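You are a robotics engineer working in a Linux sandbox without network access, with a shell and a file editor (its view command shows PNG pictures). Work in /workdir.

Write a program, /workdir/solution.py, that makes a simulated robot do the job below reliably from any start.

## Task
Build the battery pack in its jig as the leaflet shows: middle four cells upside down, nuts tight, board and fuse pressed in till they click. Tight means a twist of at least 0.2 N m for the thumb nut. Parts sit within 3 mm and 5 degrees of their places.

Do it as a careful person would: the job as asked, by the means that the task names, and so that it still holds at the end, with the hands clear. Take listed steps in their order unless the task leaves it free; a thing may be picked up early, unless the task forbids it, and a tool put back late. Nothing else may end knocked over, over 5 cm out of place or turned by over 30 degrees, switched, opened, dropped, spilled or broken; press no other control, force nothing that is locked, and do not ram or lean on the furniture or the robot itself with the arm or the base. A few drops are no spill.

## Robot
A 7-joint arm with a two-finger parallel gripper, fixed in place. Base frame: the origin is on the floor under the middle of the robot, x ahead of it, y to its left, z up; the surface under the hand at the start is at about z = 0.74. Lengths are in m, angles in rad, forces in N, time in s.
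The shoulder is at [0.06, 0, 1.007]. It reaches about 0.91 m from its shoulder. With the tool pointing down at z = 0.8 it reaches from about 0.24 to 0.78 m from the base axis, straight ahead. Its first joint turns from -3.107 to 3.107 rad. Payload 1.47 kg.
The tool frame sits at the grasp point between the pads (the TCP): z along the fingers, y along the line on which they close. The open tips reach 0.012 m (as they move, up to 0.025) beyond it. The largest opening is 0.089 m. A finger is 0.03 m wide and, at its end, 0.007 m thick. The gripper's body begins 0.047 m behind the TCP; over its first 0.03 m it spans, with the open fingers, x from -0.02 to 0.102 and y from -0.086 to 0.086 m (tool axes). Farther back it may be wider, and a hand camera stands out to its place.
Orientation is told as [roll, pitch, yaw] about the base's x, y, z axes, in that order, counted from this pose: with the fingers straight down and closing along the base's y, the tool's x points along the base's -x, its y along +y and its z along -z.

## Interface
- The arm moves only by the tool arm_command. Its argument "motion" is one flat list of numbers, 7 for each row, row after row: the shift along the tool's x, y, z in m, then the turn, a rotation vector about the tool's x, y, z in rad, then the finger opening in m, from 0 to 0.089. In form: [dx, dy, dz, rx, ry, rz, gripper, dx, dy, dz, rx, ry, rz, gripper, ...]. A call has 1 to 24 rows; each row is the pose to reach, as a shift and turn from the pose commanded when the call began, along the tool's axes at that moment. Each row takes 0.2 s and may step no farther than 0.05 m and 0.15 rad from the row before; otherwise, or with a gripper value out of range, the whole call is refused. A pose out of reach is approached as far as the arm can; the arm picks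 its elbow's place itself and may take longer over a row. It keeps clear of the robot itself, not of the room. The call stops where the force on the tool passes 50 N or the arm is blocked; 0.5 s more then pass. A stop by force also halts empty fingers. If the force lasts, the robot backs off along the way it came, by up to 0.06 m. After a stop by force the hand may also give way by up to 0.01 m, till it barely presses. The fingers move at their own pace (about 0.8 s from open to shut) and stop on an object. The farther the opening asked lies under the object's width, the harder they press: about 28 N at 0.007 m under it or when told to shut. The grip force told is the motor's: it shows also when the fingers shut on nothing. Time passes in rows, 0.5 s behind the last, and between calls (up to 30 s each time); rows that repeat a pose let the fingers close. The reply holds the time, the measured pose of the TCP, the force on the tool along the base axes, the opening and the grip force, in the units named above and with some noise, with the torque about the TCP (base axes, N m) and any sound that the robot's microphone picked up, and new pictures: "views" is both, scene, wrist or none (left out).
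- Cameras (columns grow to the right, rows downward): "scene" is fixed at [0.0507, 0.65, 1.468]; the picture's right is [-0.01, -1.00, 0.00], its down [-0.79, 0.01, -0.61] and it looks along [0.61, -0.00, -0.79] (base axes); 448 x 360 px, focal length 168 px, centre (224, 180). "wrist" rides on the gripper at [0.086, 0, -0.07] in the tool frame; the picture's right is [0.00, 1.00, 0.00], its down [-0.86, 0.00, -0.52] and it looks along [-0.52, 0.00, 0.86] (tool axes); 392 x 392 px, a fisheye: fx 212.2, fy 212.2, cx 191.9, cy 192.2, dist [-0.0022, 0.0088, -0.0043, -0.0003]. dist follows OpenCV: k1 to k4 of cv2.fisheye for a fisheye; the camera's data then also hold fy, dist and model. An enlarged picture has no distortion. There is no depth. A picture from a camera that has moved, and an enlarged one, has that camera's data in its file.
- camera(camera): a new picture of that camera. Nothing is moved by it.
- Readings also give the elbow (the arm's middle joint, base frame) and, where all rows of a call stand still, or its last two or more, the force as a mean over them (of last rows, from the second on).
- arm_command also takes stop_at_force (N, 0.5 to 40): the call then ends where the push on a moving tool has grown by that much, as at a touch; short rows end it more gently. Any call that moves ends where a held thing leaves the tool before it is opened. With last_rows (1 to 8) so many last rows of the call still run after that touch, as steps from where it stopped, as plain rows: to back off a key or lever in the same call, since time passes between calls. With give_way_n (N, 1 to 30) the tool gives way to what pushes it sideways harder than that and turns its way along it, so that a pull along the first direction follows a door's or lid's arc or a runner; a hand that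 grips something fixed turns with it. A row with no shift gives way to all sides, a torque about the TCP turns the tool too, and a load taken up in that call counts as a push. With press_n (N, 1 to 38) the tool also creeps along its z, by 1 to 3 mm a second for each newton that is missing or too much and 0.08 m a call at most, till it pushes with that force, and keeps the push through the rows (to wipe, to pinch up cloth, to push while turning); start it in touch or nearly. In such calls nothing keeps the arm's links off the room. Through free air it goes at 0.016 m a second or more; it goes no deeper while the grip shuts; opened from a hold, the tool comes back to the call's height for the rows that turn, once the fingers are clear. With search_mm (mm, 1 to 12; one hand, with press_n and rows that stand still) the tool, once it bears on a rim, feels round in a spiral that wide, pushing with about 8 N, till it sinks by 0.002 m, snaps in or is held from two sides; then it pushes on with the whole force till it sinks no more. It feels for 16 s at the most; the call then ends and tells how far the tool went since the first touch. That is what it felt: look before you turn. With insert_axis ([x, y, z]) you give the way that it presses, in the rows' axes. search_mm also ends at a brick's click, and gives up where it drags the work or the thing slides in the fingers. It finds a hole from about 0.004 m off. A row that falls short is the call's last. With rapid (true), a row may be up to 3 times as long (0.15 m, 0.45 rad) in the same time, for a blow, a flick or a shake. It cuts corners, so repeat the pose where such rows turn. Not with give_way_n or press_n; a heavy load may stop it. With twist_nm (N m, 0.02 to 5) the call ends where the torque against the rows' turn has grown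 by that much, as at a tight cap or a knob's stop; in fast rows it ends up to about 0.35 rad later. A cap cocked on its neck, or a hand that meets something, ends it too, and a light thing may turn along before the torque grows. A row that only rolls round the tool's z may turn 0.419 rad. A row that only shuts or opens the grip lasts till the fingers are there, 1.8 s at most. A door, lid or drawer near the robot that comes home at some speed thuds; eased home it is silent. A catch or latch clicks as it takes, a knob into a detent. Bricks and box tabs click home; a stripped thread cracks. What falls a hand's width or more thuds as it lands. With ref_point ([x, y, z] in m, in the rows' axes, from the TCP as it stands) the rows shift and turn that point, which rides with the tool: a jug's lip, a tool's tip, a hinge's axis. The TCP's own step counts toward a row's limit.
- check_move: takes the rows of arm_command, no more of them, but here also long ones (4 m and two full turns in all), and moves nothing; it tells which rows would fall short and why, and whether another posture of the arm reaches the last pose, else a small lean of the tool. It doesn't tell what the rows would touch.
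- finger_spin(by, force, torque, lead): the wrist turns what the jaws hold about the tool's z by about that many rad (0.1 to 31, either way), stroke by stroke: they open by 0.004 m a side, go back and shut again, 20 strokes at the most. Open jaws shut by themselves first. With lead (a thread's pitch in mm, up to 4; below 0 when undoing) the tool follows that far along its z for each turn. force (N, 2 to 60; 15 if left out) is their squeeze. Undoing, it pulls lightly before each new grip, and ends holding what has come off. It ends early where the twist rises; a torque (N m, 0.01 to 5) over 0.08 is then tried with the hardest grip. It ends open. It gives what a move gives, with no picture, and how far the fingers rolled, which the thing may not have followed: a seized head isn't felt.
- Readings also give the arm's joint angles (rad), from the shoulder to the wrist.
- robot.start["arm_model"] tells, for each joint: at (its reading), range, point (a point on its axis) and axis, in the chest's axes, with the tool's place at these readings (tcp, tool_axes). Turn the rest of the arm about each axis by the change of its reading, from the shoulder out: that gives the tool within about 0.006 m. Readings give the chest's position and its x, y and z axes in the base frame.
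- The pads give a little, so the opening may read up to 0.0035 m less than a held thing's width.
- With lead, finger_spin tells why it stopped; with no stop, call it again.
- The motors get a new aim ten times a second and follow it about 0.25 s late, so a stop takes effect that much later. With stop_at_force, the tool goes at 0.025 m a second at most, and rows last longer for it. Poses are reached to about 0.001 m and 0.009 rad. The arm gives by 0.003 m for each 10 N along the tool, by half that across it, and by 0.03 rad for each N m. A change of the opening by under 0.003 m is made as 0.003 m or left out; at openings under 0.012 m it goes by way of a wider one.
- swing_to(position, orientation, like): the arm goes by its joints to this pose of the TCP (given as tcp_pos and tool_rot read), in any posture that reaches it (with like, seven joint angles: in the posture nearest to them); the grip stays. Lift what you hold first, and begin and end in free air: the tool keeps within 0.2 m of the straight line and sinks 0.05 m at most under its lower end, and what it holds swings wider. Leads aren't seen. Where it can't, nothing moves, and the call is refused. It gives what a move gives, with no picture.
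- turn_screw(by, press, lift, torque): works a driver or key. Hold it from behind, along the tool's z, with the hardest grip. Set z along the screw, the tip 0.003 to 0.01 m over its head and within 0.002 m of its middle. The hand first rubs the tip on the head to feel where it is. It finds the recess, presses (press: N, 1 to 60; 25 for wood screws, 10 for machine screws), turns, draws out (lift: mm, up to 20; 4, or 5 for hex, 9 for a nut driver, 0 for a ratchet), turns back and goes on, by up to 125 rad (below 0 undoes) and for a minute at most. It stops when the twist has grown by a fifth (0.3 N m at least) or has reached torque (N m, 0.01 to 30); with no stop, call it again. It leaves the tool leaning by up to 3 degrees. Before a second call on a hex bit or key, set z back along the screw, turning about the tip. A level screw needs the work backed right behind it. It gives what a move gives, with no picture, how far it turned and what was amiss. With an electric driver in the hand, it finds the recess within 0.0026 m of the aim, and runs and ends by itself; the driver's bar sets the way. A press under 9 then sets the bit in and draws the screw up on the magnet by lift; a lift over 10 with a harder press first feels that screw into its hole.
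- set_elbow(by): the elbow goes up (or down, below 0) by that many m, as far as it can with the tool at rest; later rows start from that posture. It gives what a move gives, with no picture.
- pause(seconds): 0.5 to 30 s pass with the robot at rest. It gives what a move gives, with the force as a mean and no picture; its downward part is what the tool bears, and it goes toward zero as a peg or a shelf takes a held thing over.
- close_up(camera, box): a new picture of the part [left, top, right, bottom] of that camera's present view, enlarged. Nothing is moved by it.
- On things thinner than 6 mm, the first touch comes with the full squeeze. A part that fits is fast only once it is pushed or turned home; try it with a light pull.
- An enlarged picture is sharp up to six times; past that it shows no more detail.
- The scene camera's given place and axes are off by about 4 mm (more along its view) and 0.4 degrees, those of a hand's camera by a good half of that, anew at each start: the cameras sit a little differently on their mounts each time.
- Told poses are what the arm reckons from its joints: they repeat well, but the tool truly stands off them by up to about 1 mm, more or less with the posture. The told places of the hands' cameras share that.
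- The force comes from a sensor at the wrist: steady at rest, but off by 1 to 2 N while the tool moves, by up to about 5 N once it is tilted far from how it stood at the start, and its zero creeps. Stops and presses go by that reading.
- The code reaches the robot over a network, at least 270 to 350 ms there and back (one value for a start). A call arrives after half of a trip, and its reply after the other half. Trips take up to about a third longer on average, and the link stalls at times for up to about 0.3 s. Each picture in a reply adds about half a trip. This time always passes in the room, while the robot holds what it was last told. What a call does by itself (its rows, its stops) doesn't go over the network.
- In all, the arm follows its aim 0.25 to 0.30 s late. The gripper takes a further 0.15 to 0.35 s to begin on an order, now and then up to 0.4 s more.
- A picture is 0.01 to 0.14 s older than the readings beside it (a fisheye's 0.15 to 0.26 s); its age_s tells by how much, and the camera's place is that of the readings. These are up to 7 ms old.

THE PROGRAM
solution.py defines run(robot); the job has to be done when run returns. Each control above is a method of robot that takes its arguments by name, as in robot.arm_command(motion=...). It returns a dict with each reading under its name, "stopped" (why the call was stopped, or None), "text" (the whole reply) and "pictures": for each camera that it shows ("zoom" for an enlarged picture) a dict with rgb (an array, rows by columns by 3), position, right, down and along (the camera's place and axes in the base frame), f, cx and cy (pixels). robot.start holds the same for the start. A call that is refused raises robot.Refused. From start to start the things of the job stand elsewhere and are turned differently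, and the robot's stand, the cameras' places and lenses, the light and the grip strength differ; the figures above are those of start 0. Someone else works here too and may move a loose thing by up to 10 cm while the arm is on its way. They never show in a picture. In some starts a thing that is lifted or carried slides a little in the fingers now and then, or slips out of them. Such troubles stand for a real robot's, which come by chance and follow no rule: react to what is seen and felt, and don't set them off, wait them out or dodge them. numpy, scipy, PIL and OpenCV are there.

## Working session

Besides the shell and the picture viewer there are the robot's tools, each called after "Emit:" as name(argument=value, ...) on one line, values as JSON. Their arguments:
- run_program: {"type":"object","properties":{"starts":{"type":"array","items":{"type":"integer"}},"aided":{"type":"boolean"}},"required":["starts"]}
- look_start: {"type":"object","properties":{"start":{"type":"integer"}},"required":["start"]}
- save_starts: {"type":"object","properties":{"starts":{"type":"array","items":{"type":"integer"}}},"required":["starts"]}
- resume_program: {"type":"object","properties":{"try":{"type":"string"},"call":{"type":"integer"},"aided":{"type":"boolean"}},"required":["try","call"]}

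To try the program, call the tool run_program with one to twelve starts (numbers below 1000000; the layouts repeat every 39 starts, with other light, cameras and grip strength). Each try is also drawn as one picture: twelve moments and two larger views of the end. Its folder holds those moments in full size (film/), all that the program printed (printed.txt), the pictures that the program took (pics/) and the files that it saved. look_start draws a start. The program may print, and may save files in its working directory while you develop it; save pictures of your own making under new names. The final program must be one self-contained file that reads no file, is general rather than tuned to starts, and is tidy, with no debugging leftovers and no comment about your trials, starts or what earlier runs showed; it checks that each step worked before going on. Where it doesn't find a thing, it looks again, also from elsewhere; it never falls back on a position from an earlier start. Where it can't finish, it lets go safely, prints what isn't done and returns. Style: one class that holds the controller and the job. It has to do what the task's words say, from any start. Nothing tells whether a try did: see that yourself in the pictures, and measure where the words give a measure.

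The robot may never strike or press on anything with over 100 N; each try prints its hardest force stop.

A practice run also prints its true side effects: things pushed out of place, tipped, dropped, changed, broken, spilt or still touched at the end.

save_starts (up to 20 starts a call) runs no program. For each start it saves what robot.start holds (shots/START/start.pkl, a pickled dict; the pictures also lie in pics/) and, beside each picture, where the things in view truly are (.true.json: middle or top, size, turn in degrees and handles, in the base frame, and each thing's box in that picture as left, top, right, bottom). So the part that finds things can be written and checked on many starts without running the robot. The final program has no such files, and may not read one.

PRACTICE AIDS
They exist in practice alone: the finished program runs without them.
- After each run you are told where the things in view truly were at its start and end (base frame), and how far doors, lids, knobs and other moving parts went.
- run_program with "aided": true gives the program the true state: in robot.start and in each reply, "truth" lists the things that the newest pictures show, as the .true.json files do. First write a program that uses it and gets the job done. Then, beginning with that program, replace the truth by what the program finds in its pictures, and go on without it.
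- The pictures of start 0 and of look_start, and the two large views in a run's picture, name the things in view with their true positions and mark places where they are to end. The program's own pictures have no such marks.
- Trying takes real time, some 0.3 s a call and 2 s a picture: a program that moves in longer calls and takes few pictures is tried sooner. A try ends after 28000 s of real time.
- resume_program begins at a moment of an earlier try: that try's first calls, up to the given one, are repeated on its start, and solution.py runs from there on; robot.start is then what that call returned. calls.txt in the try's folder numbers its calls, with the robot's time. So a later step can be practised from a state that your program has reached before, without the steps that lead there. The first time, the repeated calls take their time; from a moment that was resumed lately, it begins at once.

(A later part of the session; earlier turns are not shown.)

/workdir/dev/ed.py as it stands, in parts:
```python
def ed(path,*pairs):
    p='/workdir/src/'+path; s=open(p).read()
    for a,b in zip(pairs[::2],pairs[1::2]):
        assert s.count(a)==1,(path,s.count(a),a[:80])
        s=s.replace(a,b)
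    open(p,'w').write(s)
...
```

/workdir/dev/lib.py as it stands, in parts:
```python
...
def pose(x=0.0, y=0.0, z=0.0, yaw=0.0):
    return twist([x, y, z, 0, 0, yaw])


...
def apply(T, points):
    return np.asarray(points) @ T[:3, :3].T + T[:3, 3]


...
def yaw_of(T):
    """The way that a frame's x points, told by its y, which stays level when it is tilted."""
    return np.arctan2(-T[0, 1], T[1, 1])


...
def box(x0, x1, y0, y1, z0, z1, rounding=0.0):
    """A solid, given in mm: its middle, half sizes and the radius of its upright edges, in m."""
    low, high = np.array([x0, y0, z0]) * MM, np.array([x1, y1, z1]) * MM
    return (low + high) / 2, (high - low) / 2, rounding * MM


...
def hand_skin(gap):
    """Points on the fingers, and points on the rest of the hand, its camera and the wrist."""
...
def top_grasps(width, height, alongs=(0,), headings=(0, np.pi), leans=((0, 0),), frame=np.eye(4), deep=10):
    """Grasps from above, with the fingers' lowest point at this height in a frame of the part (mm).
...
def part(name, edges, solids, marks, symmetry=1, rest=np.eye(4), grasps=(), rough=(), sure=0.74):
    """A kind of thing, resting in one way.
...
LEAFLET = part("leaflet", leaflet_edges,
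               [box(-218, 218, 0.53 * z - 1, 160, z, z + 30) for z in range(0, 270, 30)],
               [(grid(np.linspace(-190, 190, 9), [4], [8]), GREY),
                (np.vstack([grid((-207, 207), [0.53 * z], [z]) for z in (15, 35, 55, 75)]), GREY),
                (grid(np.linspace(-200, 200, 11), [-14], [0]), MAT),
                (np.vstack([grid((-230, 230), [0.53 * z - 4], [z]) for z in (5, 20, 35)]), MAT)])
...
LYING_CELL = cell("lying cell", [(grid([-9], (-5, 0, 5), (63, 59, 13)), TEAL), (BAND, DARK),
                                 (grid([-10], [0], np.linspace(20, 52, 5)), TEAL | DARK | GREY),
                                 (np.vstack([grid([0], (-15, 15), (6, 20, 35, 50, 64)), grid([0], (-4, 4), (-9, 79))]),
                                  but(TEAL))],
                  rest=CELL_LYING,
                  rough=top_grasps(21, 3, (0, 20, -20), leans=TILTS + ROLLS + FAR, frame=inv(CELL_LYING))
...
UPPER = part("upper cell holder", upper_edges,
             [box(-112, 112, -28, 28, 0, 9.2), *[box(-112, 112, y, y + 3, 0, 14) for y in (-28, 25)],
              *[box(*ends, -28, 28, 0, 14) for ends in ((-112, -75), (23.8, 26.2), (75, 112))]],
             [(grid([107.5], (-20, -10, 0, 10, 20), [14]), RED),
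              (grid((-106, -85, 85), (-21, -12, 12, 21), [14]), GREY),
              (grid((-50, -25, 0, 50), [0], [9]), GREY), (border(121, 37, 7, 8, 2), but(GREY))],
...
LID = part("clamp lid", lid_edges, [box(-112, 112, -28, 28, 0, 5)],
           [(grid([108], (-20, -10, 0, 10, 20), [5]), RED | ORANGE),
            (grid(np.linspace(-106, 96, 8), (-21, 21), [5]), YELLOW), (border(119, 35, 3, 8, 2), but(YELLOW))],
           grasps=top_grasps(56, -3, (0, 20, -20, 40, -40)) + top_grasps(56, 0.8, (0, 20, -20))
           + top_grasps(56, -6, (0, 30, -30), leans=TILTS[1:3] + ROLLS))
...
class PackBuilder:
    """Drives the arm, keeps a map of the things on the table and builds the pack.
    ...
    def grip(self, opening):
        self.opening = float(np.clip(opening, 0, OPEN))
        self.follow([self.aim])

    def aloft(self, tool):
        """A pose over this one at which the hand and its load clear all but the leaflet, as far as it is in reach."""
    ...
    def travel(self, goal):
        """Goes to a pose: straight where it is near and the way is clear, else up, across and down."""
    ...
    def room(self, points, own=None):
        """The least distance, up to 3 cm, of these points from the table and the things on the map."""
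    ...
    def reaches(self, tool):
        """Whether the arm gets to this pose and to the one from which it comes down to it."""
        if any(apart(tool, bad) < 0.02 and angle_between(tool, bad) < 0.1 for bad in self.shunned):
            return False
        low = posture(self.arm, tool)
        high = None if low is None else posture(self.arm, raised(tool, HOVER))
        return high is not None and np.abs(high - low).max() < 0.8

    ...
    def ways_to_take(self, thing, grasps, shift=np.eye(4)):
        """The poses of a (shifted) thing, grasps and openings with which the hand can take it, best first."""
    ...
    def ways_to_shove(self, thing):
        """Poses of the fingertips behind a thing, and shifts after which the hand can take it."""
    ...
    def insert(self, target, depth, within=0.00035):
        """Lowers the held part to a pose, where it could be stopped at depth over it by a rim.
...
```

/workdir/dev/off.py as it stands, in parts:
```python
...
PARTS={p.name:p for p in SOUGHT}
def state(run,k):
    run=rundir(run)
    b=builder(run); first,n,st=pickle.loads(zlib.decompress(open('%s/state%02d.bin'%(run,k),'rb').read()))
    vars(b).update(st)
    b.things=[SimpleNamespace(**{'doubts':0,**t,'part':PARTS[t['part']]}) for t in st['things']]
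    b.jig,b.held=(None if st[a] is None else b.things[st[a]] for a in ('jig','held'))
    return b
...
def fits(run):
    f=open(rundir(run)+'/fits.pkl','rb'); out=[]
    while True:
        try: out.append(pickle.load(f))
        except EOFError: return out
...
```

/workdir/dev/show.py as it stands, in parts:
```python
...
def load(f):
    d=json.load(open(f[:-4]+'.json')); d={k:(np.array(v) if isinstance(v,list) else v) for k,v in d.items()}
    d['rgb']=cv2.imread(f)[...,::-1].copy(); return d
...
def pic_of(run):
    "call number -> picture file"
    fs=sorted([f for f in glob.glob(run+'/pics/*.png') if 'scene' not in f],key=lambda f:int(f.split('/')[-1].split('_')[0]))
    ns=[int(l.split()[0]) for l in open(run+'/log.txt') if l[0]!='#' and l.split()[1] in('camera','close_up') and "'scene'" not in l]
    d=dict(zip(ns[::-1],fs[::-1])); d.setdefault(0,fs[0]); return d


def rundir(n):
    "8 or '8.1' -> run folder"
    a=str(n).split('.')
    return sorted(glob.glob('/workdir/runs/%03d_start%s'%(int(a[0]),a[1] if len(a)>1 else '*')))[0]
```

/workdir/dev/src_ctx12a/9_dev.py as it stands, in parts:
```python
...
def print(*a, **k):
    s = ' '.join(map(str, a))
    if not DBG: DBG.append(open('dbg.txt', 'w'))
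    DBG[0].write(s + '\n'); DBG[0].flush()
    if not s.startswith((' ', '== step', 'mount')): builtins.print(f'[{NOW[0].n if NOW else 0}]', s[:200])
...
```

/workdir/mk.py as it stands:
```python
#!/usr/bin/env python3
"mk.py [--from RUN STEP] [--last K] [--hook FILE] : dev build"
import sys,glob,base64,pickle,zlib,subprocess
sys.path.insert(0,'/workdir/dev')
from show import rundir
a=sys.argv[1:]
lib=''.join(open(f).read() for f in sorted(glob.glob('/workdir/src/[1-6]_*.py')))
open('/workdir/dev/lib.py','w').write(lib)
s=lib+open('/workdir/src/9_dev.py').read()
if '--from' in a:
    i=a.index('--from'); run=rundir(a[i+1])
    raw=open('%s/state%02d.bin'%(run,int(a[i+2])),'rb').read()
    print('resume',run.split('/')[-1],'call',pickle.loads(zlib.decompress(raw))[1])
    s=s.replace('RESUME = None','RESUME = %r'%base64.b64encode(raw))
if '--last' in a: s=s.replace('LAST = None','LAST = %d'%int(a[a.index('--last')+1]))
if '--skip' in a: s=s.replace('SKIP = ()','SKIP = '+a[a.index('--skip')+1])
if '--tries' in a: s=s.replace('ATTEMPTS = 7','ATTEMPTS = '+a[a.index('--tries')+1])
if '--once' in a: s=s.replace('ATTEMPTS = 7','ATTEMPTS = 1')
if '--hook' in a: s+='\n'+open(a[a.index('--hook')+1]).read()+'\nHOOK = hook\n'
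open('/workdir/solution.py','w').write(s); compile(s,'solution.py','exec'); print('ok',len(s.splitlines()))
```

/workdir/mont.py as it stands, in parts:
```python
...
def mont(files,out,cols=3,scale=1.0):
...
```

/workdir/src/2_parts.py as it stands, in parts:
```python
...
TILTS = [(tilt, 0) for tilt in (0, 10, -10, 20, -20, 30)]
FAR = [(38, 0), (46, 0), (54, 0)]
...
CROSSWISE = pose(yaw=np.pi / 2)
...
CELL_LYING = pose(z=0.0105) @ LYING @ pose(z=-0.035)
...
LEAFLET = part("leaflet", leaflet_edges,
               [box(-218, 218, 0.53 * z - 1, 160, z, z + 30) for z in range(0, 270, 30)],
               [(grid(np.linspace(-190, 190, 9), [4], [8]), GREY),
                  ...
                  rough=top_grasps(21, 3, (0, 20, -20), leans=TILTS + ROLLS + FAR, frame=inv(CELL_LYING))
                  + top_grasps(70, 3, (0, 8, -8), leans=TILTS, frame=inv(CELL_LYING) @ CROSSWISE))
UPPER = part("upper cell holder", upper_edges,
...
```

```bash
cd /workdir; d=runs/041_start125; sed -n '/^28[0-9] /,/^306 /p' $d/log.txt | cut -c1-330 | tail -26; python3 - <<'E'
import sys; sys.path.insert(0,'dev')
from off import *
e=fits('41.130')[-1]
print(e['n'])
for p,T,o in e['things']:
    if p!='cell': print(p,T[:3,3],np.degrees(yaw_of(T)).round(),o)
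ims=[load(pic_of(rundir('41.130'))[n])['rgb'] for n in (e['n']-1,e['n'])]
mont(ims,'/workdir/pics/a.png',4,1.3)
E
```

```text
281 arm_command {'rows': 1, 'last': [0.0, 0.0, 0.0, -0.0, 0.0, -0.0, 0.009]} -> {'t': 552.2, 'tcp_pos': [0.2061, 0.6014, 0.8195], 'tool_rot': [0.002, -0.525, 1.832], 'contact_force': [-0.1, 0.0, 0.6], 'mean force': [0.06, 0.0, 0.5], 'finger_gap': 0.0208, 'gripper_force': 27.8, 'joint angles': [1.145, 0.494, 0.19, 1.993, 0.707, 0
282 arm_command {'rows': 4, 'last': [-0.0125, -0.0, -0.0217, -0.0, 0.0, -0.0, 0.009]} -> {'t': 553.8, 'tcp_pos': [0.2058, 0.601, 0.8443], 'tool_rot': [0.0, -0.524, 1.834], 'contact_force': [0.2, 0.3, -0.6], 'finger_gap': 0.0208, 'gripper_force': 28.3, 'joint angles': [1.169, 0.438, 0.155, 1.997, 0.667, 0.318, 2.007]}
283 arm_command {'rows': 4, 'last': [-0.0532, -0.0, -0.0921, -0.0, 0.0, -0.0, 0.009]} -> {'t': 555.7, 'tcp_pos': [0.2064, 0.6008, 0.9509], 'tool_rot': [0.0, -0.525, 1.833], 'contact_force': [-0.1, 0.3, -0.1], 'finger_gap': 0.0208, 'gripper_force': 27.8, 'joint angles': [1.218, 0.251, 0.065, 1.941, 0.497, 0.552, 2.211]}
284 swing_to {'position': [0.079, 0.485, 0.904], 'orientation': [-0.0, 1.046, 2.094], 'like': [1.751, 1.055, -0.051, 0.797, -0.383, 2.257, 2.661]} -> {'t': 559.2, 'tcp_pos': [0.0793, 0.4847, 0.9038], 'tool_rot': [-0.002, 1.046, 2.094], 'contact_force': [0.2, 0.7, -0.3], 'finger_gap': 0.0208, 'gripper_force': 27.9, 'joint angles'
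285 arm_command {'rows': 3, 'last': [-0.0691, -0.0053, 0.0303, 0.0, -0.0, -0.0, 0.009]} -> {'t': 560.8, 'tcp_pos': [0.0798, 0.4949, 0.8285], 'tool_rot': [0.002, 1.044, 2.096], 'contact_force': [0.1, 0.6, -0.2], 'finger_gap': 0.0208, 'gripper_force': 27.7, 'joint angles': [1.754, 1.215, -0.084, 0.717, -0.335, 2.175, 2.683]}
286 camera {'camera': 'wrist'} -> {'taken': ''}
287 close_up {'camera': 'wrist', 'box': [126, 144, 251, 269]} -> {'2.90 times; it has an f, cx and cy of its own': ''}
288 arm_command {'rows': 2, 'last': [-0.0274, -0.0, 0.0163, -0.005, 0.0027, 0.0002, 0.009]} -> {'t': 563.9, 'tcp_pos': [0.0799, 0.4951, 0.7973], 'tool_rot': [0.0, 1.044, 2.095], 'contact_force': [0.1, 0.3, -0.4], 'finger_gap': 0.0208, 'gripper_force': 27.6, 'joint angles': [1.752, 1.274, -0.084, 0.698, -0.325, 2.138, 2.7]}
289 arm_command {'stop_at_force': 3, 'rows': 17, 'last': [-0.0286, -0.0001, 0.0165, 0.0, 0.0, -0.0, 0.009]} -> {'stopped': "stopped in row 17: the force on the tool changed by as much as was asked; the commanded pose now lies on the row's line, as far along as the tool got", 't': 568.2, 'tcp_pos': [0.0797, 0.4953, 0.7672], 'tool
290 arm_command {'rows': 1, 'last': [-0.0, 0.0, 0.0, 0.0, 0.0, 0.0, 0.031]} -> {'t': 569.7, 'tcp_pos': [0.0797, 0.4953, 0.7673], 'tool_rot': [0.002, 1.048, 2.096], 'contact_force': [0.0, 0.4, 0.5], 'mean force': [0.07, 0.45, 0.46], 'finger_gap': 0.0307, 'gripper_force': 0.0, 'joint angles': [1.749, 1.354, -0.087, 0.637, -0.316, 
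291 arm_command {'rows': 2, 'last': [0.0173, 0.0, -0.01, 0.0, 0.0, 0.0, 0.031]} -> {'t': 571.0, 'tcp_pos': [0.08, 0.4951, 0.7875], 'tool_rot': [0.002, 1.048, 2.096], 'contact_force': [0.1, 0.2, 0.4], 'finger_gap': 0.0307, 'gripper_force': 0.1, 'joint angles': [1.752, 1.3, -0.089, 0.679, -0.319, 2.135, 2.7]}
292 arm_command {'rows': 4, 'last': [0.1022, 0.0055, -0.0491, 0.0, 0.0, 0.0, 0.05]} -> {'t': 572.6, 'tcp_pos': [0.08, 0.4843, 0.9005], 'tool_rot': [0.002, 1.046, 2.096], 'contact_force': [-0.1, 0.4, 0.2], 'finger_gap': 0.0496, 'gripper_force': 0.1, 'joint angles': [1.775, 1.051, -0.108, 0.815, -0.346, 2.238, 2.646]}
293 swing_to {'position': [0.12, 0.425, 0.899], 'orientation': [0.0, 1.047, -1.047], 'like': [1.168, -0.177, -0.024, 2.695, 1.733, 0.792, -2.414]} -> {'t': 579.3, 'tcp_pos': [0.1203, 0.4255, 0.9001], 'tool_rot': [-0.005, 1.045, -1.051], 'contact_force': [-0.1, 0.2, 0.1], 'finger_gap': 0.0496, 'gripper_force': 0.0, 'joint angles'
294 arm_command {'rows': 3, 'last': [-0.0609, -0.0, 0.0352, -0.0, -0.0, -0.0, 0.05]} -> {'t': 580.8, 'tcp_pos': [0.1203, 0.4259, 0.8289], 'tool_rot': [-0.005, 1.045, -1.051], 'contact_force': [0.0, 0.1, 0.1], 'finger_gap': 0.0496, 'gripper_force': 0.1, 'joint angles': [1.154, 0.077, -0.03, 2.656, 1.904, 0.86, -2.69]}
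295 camera {'camera': 'wrist'} -> {'taken': ''}
296 close_up {'camera': 'wrist', 'box': [141, 184, 238, 281]} -> {'3.73 times; it has an f, cx and cy of its own': ''}
297 arm_command {'rows': 5, 'last': [-0.0258, 0.0007, 0.0153, 0.0069, -0.0004, -0.004, 0.034]} -> {'t': 584.2, 'tcp_pos': [0.1204, 0.4261, 0.7995], 'tool_rot': [-0.007, 1.045, -1.042], 'contact_force': [0.0, 0.2, 0.3], 'finger_gap': 0.0336, 'gripper_force': 0.1, 'joint angles': [1.141, 0.19, -0.03, 2.625, 1.948, 0.899, -2.784]}
298 arm_command {'stop_at_force': 6, 'rows': 11, 'last': [-0.026, -0.0, 0.015, -0.0, 0.0, 0.0, 0.034]} -> {'t': 587.2, 'tcp_pos': [0.1207, 0.4262, 0.7692], 'tool_rot': [-0.005, 1.046, -1.042], 'contact_force': [0.2, 0.0, 0.5], 'finger_gap': 0.0336, 'gripper_force': 0.0, 'joint angles': [1.131, 0.307, -0.03, 2.59, 1.995, 0.935, -
299 arm_command {'rows': 1, 'last': [-0.0, 0.0, -0.0, -0.0, 0.0, 0.0, 0.009]} -> {'t': 588.9, 'tcp_pos': [0.1207, 0.4262, 0.7693], 'tool_rot': [-0.005, 1.046, -1.042], 'contact_force': [0.3, 0.2, 0.6], 'mean force': [0.14, 0.12, 0.6], 'finger_gap': 0.0205, 'gripper_force': 27.7, 'joint angles': [1.131, 0.307, -0.03, 2.592, 1.997
300 arm_command {'rows': 4, 'last': [0.0216, 0.0, -0.0125, -0.0, 0.0, 0.0, 0.009]} -> {'t': 590.6, 'tcp_pos': [0.1198, 0.4257, 0.7936], 'tool_rot': [-0.007, 1.044, -1.042], 'contact_force': [-0.3, 0.2, -0.9], 'finger_gap': 0.0205, 'gripper_force': 28.1, 'joint angles': [1.133, 0.211, -0.023, 2.621, 1.957, 0.902, -2.803]}
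301 arm_command {'rows': 4, 'last': [0.0956, 0.0, -0.0552, -0.0, 0.0, 0.0, 0.009]} -> {'t': 592.2, 'tcp_pos': [0.1204, 0.4253, 0.9042], 'tool_rot': [-0.007, 1.042, -1.044], 'contact_force': [0.0, 0.1, -0.6], 'finger_gap': 0.0205, 'gripper_force': 28.0, 'joint angles': [1.127, -0.188, 0.01, 2.69, 1.698, 0.801, -2.379]}
302 swing_to {'position': [0.432, 0.377, 0.95], 'orientation': [0.0, -0.524, 2.879], 'like': [0.593, 0.478, 0.027, 1.466, 0.384, 1.55, 0.804]} -> {'t': 597.7, 'tcp_pos': [0.4316, 0.3766, 0.9506], 'tool_rot': [0.002, -0.522, 2.875], 'contact_force': [-0.1, 0.5, -0.4], 'finger_gap': 0.0205, 'gripper_force': 27.8, 'joint angles': [
303 arm_command {'rows': 2, 'last': [0.0213, 0.0, 0.0369, -0.0, 0.0, -0.0, 0.009]} -> {'t': 599.0, 'tcp_pos': [0.4326, 0.3802, 0.9176], 'tool_rot': [-0.009, -0.531, 2.883], 'contact_force': [-0.7, 0.7, 14.9], 'finger_gap': 0.0205, 'gripper_force': 27.5, 'joint angles': [0.599, 0.513, 0.023, 1.508, 0.396, 1.48, 0.773]}
304 arm_command {'rows': 1, 'last': [0.005, 0.0035, 0.0089, -0.007, 0.0066, 0.0034, 0.009]} -> {'t': 600.1, 'tcp_pos': [0.4329, 0.378, 0.9149], 'tool_rot': [-0.01, -0.525, 2.887], 'contact_force': [-1.1, 2.4, 25.9], 'finger_gap': 0.0208, 'gripper_force': 28.4, 'joint angles': [0.597, 0.51, 0.023, 1.52, 0.393, 1.468, 0.766]}
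305 arm_command {'rows': 2, 'last': [-0.0176, -0.0003, -0.0304, -0.0, -0.0, -0.0, 0.009]} -> {'t': 601.4, 'tcp_pos': [0.4305, 0.3744, 0.9325], 'tool_rot': [0.01, -0.52, 2.875], 'contact_force': [0.0, 0.5, 0.1], 'finger_gap': 0.0208, 'gripper_force': 27.9, 'joint angles': [0.6, 0.485, 0.021, 1.504, 0.379, 1.511, 0.792]}
306 arm_command {'rows': 1, 'last': [-0.0075, -0.0039, -0.0159, 0.014, -0.005, -0.0104, 0.009]} -> {'t': 602.5, 'tcp_pos': [0.4322, 0.3775, 0.9493], 'tool_rot': [-0.009, -0.522, 2.885], 'contact_force': [0.0, 0.4, -1.0], 'finger_gap': 0.0208, 'gripper_force': 27.8, 'joint angles': [0.593, 0.476, 0.026, 1.473, 0.386, 1.541, 0.798
535
jig [0.431 0.417 0.749] -45.0 False
leaflet [0.488 0.584 0.74 ] -41.0 False
tray [0.225 0.661 0.74 ] 127.0 False
lying cell [0.431 0.399 0.825] -90.0 False
lying cell [0.413 0.417 0.825] -90.0 False
lying cell [0.449 0.417 0.825] -15.0 False
lying cell [0.432 0.435 0.825] -15.0 False
thumb nut [0.18  0.536 0.74 ] -0.0 False
thumb nut [0.289 0.482 0.74 ] -0.0 False
long copper strip [0.333 0.367 0.74 ] 72.0 False
short copper strip [0.4  0.26 0.74] -90.0 False
clamp lid [0.643 0.244 0.758] -40.0 False
lid rest [0.643 0.244 0.758] -40.0 False
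circuit board [0.796 0.424 0.74 ] 16.0 False
upper cell holder [ 0.745 -0.007  0.74 ] -132.0 False
fuse [0.617 0.145 0.742] 170.0 False
tumbled fuse [0.533 0.521 0.749] 30.0 False
lying cell [0.59  0.48  0.751] 141.0 True
lying cell [0.466 0.399 0.755] 120.0 False
```

View /workdir/pics/a.png

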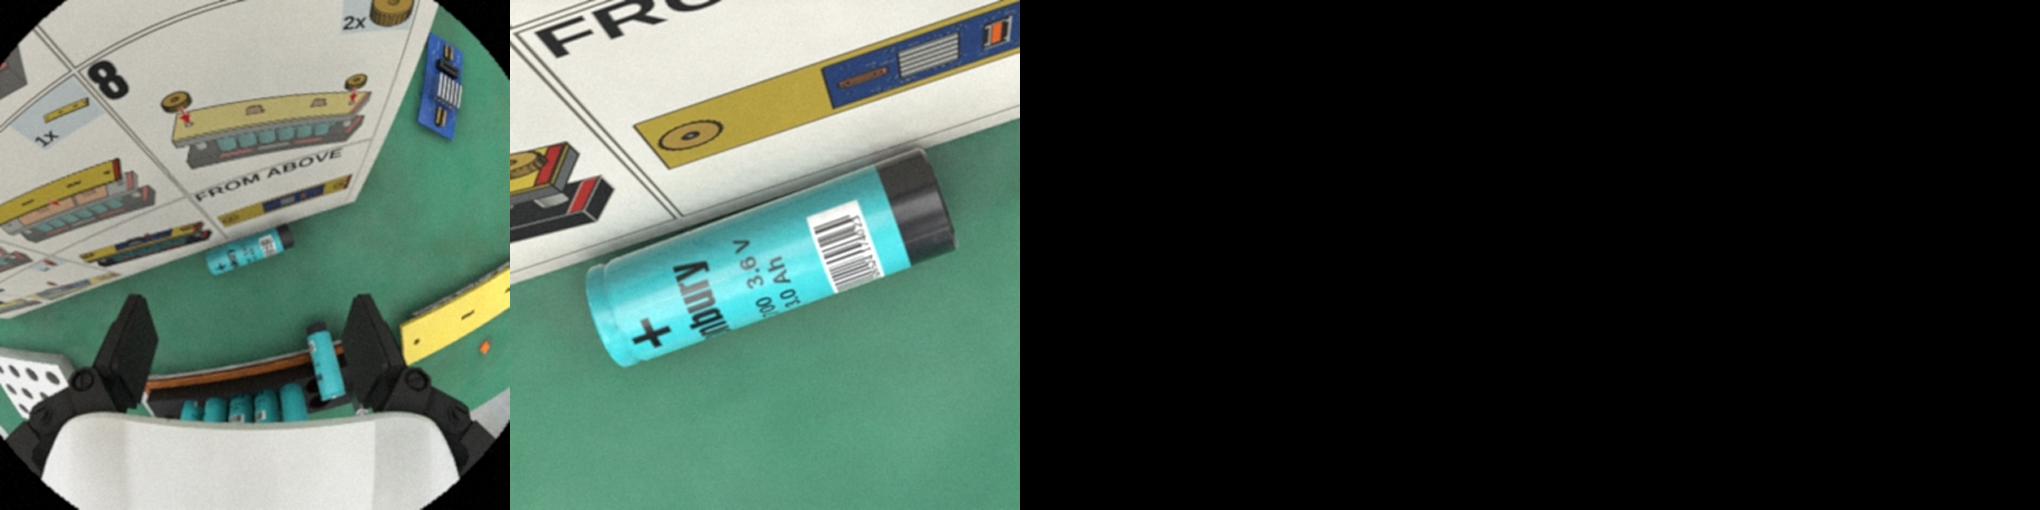

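```bash
cd /workdir/dev; cat > t4.py <<'E'
from off import *
e=fits('41.130')[-1]
b=state('41.130',10)
b.things=[SimpleNamespace(part=PARTS[p],pose=T,score=1,doubts=0,in_pack=False,own=o) for p,T,o in e['things']]
th=next(t for t in b.things if t.own); th.pose=e['T']
L=next(t for t in b.things if t.part is LEAFLET)
print(apply(inv(L.pose)@th.pose,[[0,0,0],[0,0,.07]]))
for g in LYING_CELL.rough:
    if g.width<0.05: continue
    tool=th.pose@g.tool
    r=[]
    for t in b.things:
        if t is th: continue
        keep=b.things; b.things=[t]
        f,rest=(apply(tool,p) for p in hand_skin(0.077))
        a,c=b.room(f+[0,0,.0015]),b.room(rest)
        b.things=keep
        if a<0.002 or c<0.007: r.append((t.part.name,round(a*1000,1),round(c*1000,1)))
    print((inv(L.pose)@tool)[:3,3].round(3),(inv(L.pose)@tool)[:3,2].round(2),b.reaches(tool),r)
E
python3 t4.py
```

```text
[[ 0.146 -0.011  0.011]
 [ 0.076 -0.013  0.011]]
[ 0.111 -0.012  0.022] [-0.  0. -1.] False [('leaflet', np.float64(-5.4), np.float64(3.4))]
[ 0.111 -0.012  0.022] [-0.  0. -1.] True [('leaflet', np.float64(-5.4), np.float64(-13.4))]
[ 0.112 -0.02   0.022] [-0.  0. -1.] False [('leaflet', np.float64(1.7), np.float64(11.4))]
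[ 0.112 -0.02   0.022] [-0.  0. -1.] True [('leaflet', np.float64(1.7), np.float64(-13.4))]
[ 0.111 -0.004  0.022] [-0.  0. -1.] False [('leaflet', np.float64(-13.1), np.float64(-4.6))]
[ 0.111 -0.004  0.022] [-0.  0. -1.] False [('leaflet', np.float64(-13.1), np.float64(-13.4))]
[ 0.111 -0.011  0.024] [ 0.   -0.17 -0.98] False [('leaflet', np.float64(-5.8), np.float64(-7.0))]
[ 0.112 -0.013  0.024] [-0.01  0.17 -0.98] True [('leaflet', np.float64(-6.9), np.float64(-13.2))]
[ 0.112 -0.019  0.024] [ 0.   -0.17 -0.98] False [('leaflet', np.float64(0.2), np.float64(-0.5))]
[ 0.112 -0.021  0.024] [-0.01  0.17 -0.98] True [('leaflet', np.float64(1.1), np.float64(-11.5))]
[ 0.111 -0.003  0.024] [ 0.   -0.17 -0.98] False [('leaflet', np.float64(-12.7), np.float64(-8.6))]
[ 0.111 -0.005  0.024] [-0.01  0.17 -0.98] True [('leaflet', np.float64(-14.3), np.float64(-14.7))]
[ 0.112 -0.013  0.024] [-0.01  0.17 -0.98] False [('leaflet', np.float64(-6.9), np.float64(12.4))]
[ 0.111 -0.011  0.024] [ 0.   -0.17 -0.98] False [('leaflet', np.float64(-5.8), np.float64(-15.0))]
[ 0.112 -0.021  0.024] [-0.01  0.17 -0.98] False [('leaflet', np.float64(1.1), np.float64(20.4)), ('lying cell', np.float64(6.6), np.float64(4.0)), ('lying cell', np.float64(6.6), np.float64(5.5))]
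[ 0.112 -0.019  0.024] [ 0.   -0.17 -0.98] False [('leaflet', np.float64(0.2), np.float64(-15.0))]
[ 0.111 -0.005  0.024] [-0.01  0.17 -0.98] False [('leaflet', np.float64(-14.3), np.float64(4.4))]
[ 0.111 -0.003  0.024] [ 0.   -0.17 -0.98] False [('leaflet', np.float64(-12.7), np.float64(-15.0))]
[ 0.111 -0.012  0.026] [ 0.01 -0.34 -0.94] False [('leaflet', np.float64(-6.2), np.float64(-14.7))]
[ 0.111 -0.013  0.026] [-0.01  0.34 -0.94] True [('leaflet', np.float64(-9.5), np.float64(-8.9))]
[ 0.112 -0.02   0.026] [ 0.01 -0.34 -0.94] False [('leaflet', np.float64(-0.0), np.float64(-10.1))]
[ 0.112 -0.021  0.026] [-0.01  0.34 -0.94] True [('leaflet', np.float64(-1.5), np.float64(-7.1))]
[ 0.111 -0.004  0.026] [ 0.01 -0.34 -0.94] False [('leaflet', np.float64(-10.7), np.float64(-14.7))]
[ 0.111 -0.005  0.026] [-0.01  0.34 -0.94] True [('leaflet', np.float64(-14.0), np.float64(-11.3))]
[ 0.111 -0.013  0.026] [-0.01  0.34 -0.94] False [('leaflet', np.float64(-9.5), np.float64(16.7)), ('lying cell', np.float64(6.5), np.float64(-0.1)), ('lying cell', np.float64(6.5), np.float64(0.8))]
[ 0.111 -0.012  0.026] [ 0.01 -0.34 -0.94] False [('leaflet', np.float64(-6.2), np.float64(-14.7))]
[ 0.112 -0.021  0.026] [-0.01  0.34 -0.94] False [('jig', np.float64(6.5), np.float64(6.6)), ('leaflet', np.float64(-1.5), np.float64(24.7)), ('lying cell', np.float64(6.5), np.float64(-3.7)), ('lying cell', np.float64(6.5), np.float64(-5.9))]
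[ 0.112 -0.02   0.026] [ 0.01 -0.34 -0.94] False [('leaflet', np.float64(-0.0), np.float64(-14.6))]
[ 0.111 -0.005  0.026] [-0.01  0.34 -0.94] False [('leaflet', np.float64(-14.0), np.float64(8.7)), ('lying cell', np.float64(6.5), np.float64(6.1)), ('lying cell', np.float64(6.5), np.float64(6.8))]
[ 0.111 -0.004  0.026] [ 0.01 -0.34 -0.94] False [('leaflet', np.float64(-10.7), np.float64(-14.7))]
[ 0.111 -0.012  0.027] [ 0.02 -0.5  -0.87] False [('leaflet', np.float64(-5.4), np.float64(-13.8))]
[ 0.111 -0.012  0.027] [-0.02  0.5  -0.87] True [('leaflet', np.float64(-8.6), np.float64(6.2))]
[ 0.112 -0.02   0.027] [ 0.02 -0.5  -0.87] False [('leaflet', np.float64(-0.8), np.float64(-13.8))]
[ 0.112 -0.02   0.027] [-0.02  0.5  -0.87] True [('leaflet', np.float64(-3.2), np.float64(7.3))]
[ 0.111 -0.004  0.027] [ 0.02 -0.5  -0.87] False [('leaflet', np.float64(-10.3), np.float64(-14.8))]
[ 0.111 -0.004  0.027] [-0.02  0.5  -0.87] True [('leaflet', np.float64(-12.4), np.float64(0.1))]
```

```bash
cd /workdir/dev; cat > e.py <<'E'
from ed import *
ed('2_parts.py',
"""[box(-218, 218, 0.53 * z - 1, 160, z, z + 30) for z in range(0, 270, 30)],""",
"""[box(-218, 218, 0.53 * z - 1, 160, z, z + 30) for z in (0, 7, 14, 21, *range(30, 270, 30))],""",
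"""                  + top_grasps(70, 3, (0, 8, -8), leans=TILTS, frame=inv(CELL_LYING) @ CROSSWISE))""",
"""                  + top_grasps(70, 3, (0, 7, -7, 12, -12), leans=TILTS + FAR, frame=inv(CELL_LYING) @ CROSSWISE))""")
E
sed -i 's/z, z + 30) for z in (0, 7, 14, 21, \*range(30, 270, 30))\],"""/z, top)\n                for z, top in zip(STEPS, STEPS[1:])],"""/' e.py; cat e.py
```

```text
from ed import *
ed('2_parts.py',
"""[box(-218, 218, 0.53 * z - 1, 160, z, z + 30) for z in range(0, 270, 30)],""",
"""[box(-218, 218, 0.53 * z - 1, 160, z, top)
                for z, top in zip(STEPS, STEPS[1:])],""",
"""                  + top_grasps(70, 3, (0, 8, -8), leans=TILTS, frame=inv(CELL_LYING) @ CROSSWISE))""",
"""                  + top_grasps(70, 3, (0, 7, -7, 12, -12), leans=TILTS + FAR, frame=inv(CELL_LYING) @ CROSSWISE))""")
```

```bash
cd /workdir/dev; cat > e.py <<'E'
from ed import *
ed('2_parts.py',
"""[box(-218, 218, 0.53 * z - 1, 160, z, z + 30) for z in range(0, 270, 30)],""",
"""[box(-218, 218, 0.53 * z - 1, 160, z, z + np.clip(z, 7, 30)) for z in (0, 7, 14, *range(28, 270, 30))],""",
"""                  + top_grasps(70, 3, (0, 8, -8), leans=TILTS, frame=inv(CELL_LYING) @ CROSSWISE))""",
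"""                  + top_grasps(70, 3, (0, 7, -7, 12, -12), leans=TILTS + FAR, frame=inv(CELL_LYING) @ CROSSWISE))""")
E
python3 e.py; sed -i 's/np.clip(z, 7, 30)) for z in (0, 7, 14, \*range(28, 270, 30))/np.clip(z, 7.5, 30)) for z in (0, 7.5, 15, *range(30, 270, 30))/' ../src/2_parts.py; cd ..; ./build.sh lib; awk 'length>120' src/[1-6]*.py | grep -v DBG; cd dev; cat > t5.py <<'E'
from off import *
import time
e=fits('41.130')[-1]
b=state('41.130',10)
b.things=[SimpleNamespace(part=PARTS[p],pose=T,score=1,doubts=0,in_pack=False,own=o) for p,T,o in e['things']]
th=next(t for t in b.things if t.own); th.pose=e['T']
L=next(t for t in b.things if t.part is LEAFLET)
for x in np.arange(-0.19,0.2,0.04):
  for y in (-0.0065,-0.012):
    th.pose=L.pose@pose(x,y)@CELL_LYING
    t0=time.time(); w=next(b.ways_to_take(th,LYING_CELL.rough),None); t1=time.time()
    s=None if w else next(b.ways_to_shove(th),None)
    print(round(x,2),y,th.pose[:2,3], w and ((inv(L.pose)@w[0]@w[1].tool)[:3,2:].T.round(3).tolist(),w[1].width), s is not None, round(t1-t0,1), round(time.time()-t1,1))
E
python3 t5.py
```

```text
2197 solution.py
               [box(-218, 218, 0.53 * z - 1, 160, z, z + np.clip(z, 7.5, 30)) for z in (0, 7.5, 15, *range(30, 270, 30))],
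-0.19 -0.0065 [0.314 0.728] ([[0.0, 0.174, -0.985], [-0.19, -0.019, 0.024]], 0.07) False 0.4 0.0
-0.19 -0.012 [0.31  0.724] ([[0.0, 0.174, -0.985], [-0.19, -0.02, 0.024]], 0.07) False 0.4 0.0
-0.15 -0.0065 [0.344 0.701] ([[0.0, 0.174, -0.985], [-0.15, -0.019, 0.024]], 0.07) False 0.5 0.0
-0.15 -0.012 [0.341 0.697] ([[0.0, 0.174, -0.985], [-0.15, -0.02, 0.024]], 0.07) False 0.6 0.0
-0.11 -0.0065 [0.374 0.675] ([[0.0, 0.174, -0.985], [-0.11, -0.019, 0.024]], 0.07) False 0.6 0.0
-0.11 -0.012 [0.371 0.671] ([[0.0, 0.174, -0.985], [-0.11, -0.02, 0.024]], 0.07) False 0.7 0.0
-0.07 -0.0065 [0.404 0.649] ([[0.0, 0.616, -0.788], [-0.07, -0.02, 0.027]], 0.07) False 0.8 0.0
-0.07 -0.012 [0.401 0.645] ([[0.0, 0.5, -0.866], [-0.07, -0.024, 0.026]], 0.07) False 0.9 0.0
-0.03 -0.0065 [0.434 0.622] ([[0.0, 0.616, -0.788], [-0.03, -0.02, 0.027]], 0.07) False 0.9 0.0
-0.03 -0.012 [0.431 0.618] ([[0.0, 0.5, -0.866], [-0.03, -0.024, 0.026]], 0.07) False 0.9 0.0
0.01 -0.0065 [0.465 0.596] ([[0.0, 0.616, -0.788], [0.01, -0.02, 0.027]], 0.07) False 1.0 0.0
0.01 -0.012 [0.461 0.592] ([[0.0, 0.5, -0.866], [0.01, -0.024, 0.026]], 0.07) False 1.2 0.0
0.05 -0.0065 [0.495 0.57 ] ([[0.0, 0.616, -0.788], [0.05, -0.02, 0.027]], 0.07) False 1.1 0.0
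0.05 -0.012 [0.491 0.565] ([[0.0, 0.5, -0.866], [0.05, -0.024, 0.026]], 0.07) False 1.1 0.0
0.09 -0.0065 [0.525 0.543] ([[0.0, 0.616, -0.788], [0.09, -0.02, 0.027]], 0.07) False 1.1 0.0
0.09 -0.012 [0.521 0.539] ([[0.0, 0.5, -0.866], [0.09, -0.024, 0.026]], 0.07) False 1.0 0.0
0.13 -0.0065 [0.555 0.517] ([[0.0, 0.616, -0.788], [0.13, -0.02, 0.027]], 0.07) False 0.9 0.0
0.13 -0.012 [0.551 0.513] ([[0.0, 0.5, -0.866], [0.13, -0.024, 0.026]], 0.07) False 1.0 0.0
0.17 -0.0065 [0.585 0.491] ([[0.0, 0.616, -0.788], [0.17, -0.02, 0.027]], 0.07) False 0.9 0.0
0.17 -0.012 [0.581 0.486] ([[0.0, 0.5, -0.866], [0.17, -0.024, 0.026]], 0.07) False 0.9 0.0
```

```bash
cd /workdir/dev; cat > e.py <<'E'
from ed import *
ed('2_parts.py',
"""z + np.clip(z, 7.5, 30)) for z in (0, 7.5, 15, *range(30, 270, 30))],""",
"""z + np.clip(z, 7.5, 30))
                for z in (0, 7.5, 15, *range(30, 270, 30))],""")
E
python3 e.py; cd ..; ./mk.py --from 41.130 10 --last 11
```

```text
resume 041_start130 call 492
ok 2169
```

Emit:
resume_program(try="041_start130", call=492, aided=true)

```text
start 130: the program ran to its end; ended at 1125 s after 73 calls; force stops 0; side effects: none; picture: runs/042_start130/film.png
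truly, at the start (base frame, m): round cell middle [0.154, 0.683, 0.779], turned -123.0 degrees; round cell middle [0.179, 0.649, 0.779], turned -76.0 degrees; round cell middle [0.205, 0.615, 0.779], turned -29.0 degrees; round cell middle [0.23, 0.582, 0.779], turned -122.0 degrees; round cell middle [0.188, 0.708, 0.779], turned -75.0 degrees; round cell middle [0.213, 0.674, 0.779], turned -28.0 degrees; round cell middle [0.238, 0.641, 0.779], turned -121.0 degrees; round cell middle [0.263, 0.607, 0.779], turned -74.0 degrees; round cell middle [0.222, 0.733, 0.779], turned -27.0 degrees; round cell middle [0.247, 0.699, 0.779], turned -120.0 degrees; round cell middle [0.272, 0.666, 0.779], turned -73.0 degrees; round cell middle [0.297, 0.632, 0.779], turned -26.0 degrees; upper cell holder middle [0.744, -0.006, 0.747], turned -132.0 degrees; long copper strip middle [0.333, 0.366, 0.75], turned 72.0 degrees; short copper strip middle [0.493, 0.467, 0.75], turned 90.0 degrees; clamp lid middle [0.642, 0.244, 0.76], turned -40.0 degrees
truly, at the end (base frame, m): round cell middle [0.431, 0.399, 0.789], turned -74.0 degrees; round cell middle [0.413, 0.417, 0.789], turned -10.0 degrees; round cell middle [0.396, 0.434, 0.789], turned -5.0 degrees; round cell middle [0.378, 0.452, 0.789], turned -49.0 degrees; round cell middle [0.449, 0.417, 0.789], turned -25.0 degrees; round cell middle [0.431, 0.434, 0.789], turned -16.0 degrees; round cell middle [0.413, 0.452, 0.789], turned -125.0 degrees; round cell middle [0.396, 0.47, 0.789], turned 45.0 degrees; round cell middle [0.303, 0.423, 0.751], turned -64.0 degrees; round cell middle [0.523, 0.403, 0.768], turned -116.0 degrees; round cell middle [0.484, 0.381, 0.789], turned 57.0 degrees; round cell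 middle [0.448, 0.382, 0.789], turned 12.0 degrees; upper cell holder middle [0.744, -0.006, 0.747], turned -132.0 degrees; long copper strip middle [0.334, 0.366, 0.75], turned 72.0 degrees; short copper strip middle [0.4, 0.259, 0.75], turned 90.0 degrees; clamp lid middle [0.642, 0.244, 0.76], turned -40.0 degrees
[565] == end call 565 t 1124.2 cpu 10
```

```bash
cd /workdir; cat > dev/h3.py <<'E'
_put = PackBuilder.way_in
DONE = {}
def way_in(self, target, most=0.02):
    part = self.held.part
    rng = np.random.default_rng(int(abs(self.jig.pose[0, 3]) * 1e7) + self.robot.n)
    if DROP(part) and part.name not in DONE:
        DONE[part.name] = 1
        way = (target - self.held.pose)[:2, 3]
        share = rng.uniform(0.1, 0.4)
        T = pose(*way * share) @ self.aim @ pose(yaw=rng.uniform(-0.25, 0.25))
        with suppress(RuntimeError):
            self.travel(self.aloft(T))
        print('DROP', part.name, round(share, 2), self.held.pose[:3, 3].round(3))
        opening = self.opening
        held, self.held = self.held, None
        self.grip(self.grasp.width + 0.012)
        self.held = held
        self.grip(opening)
    return _put(self, target, most)
PackBuilder.way_in = way_in
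hook = None
DROP = lambda part: part in (LID, UPPER)
E
./mk.py --last 16 --hook dev/h3.py
```

```text
ok 2194
```

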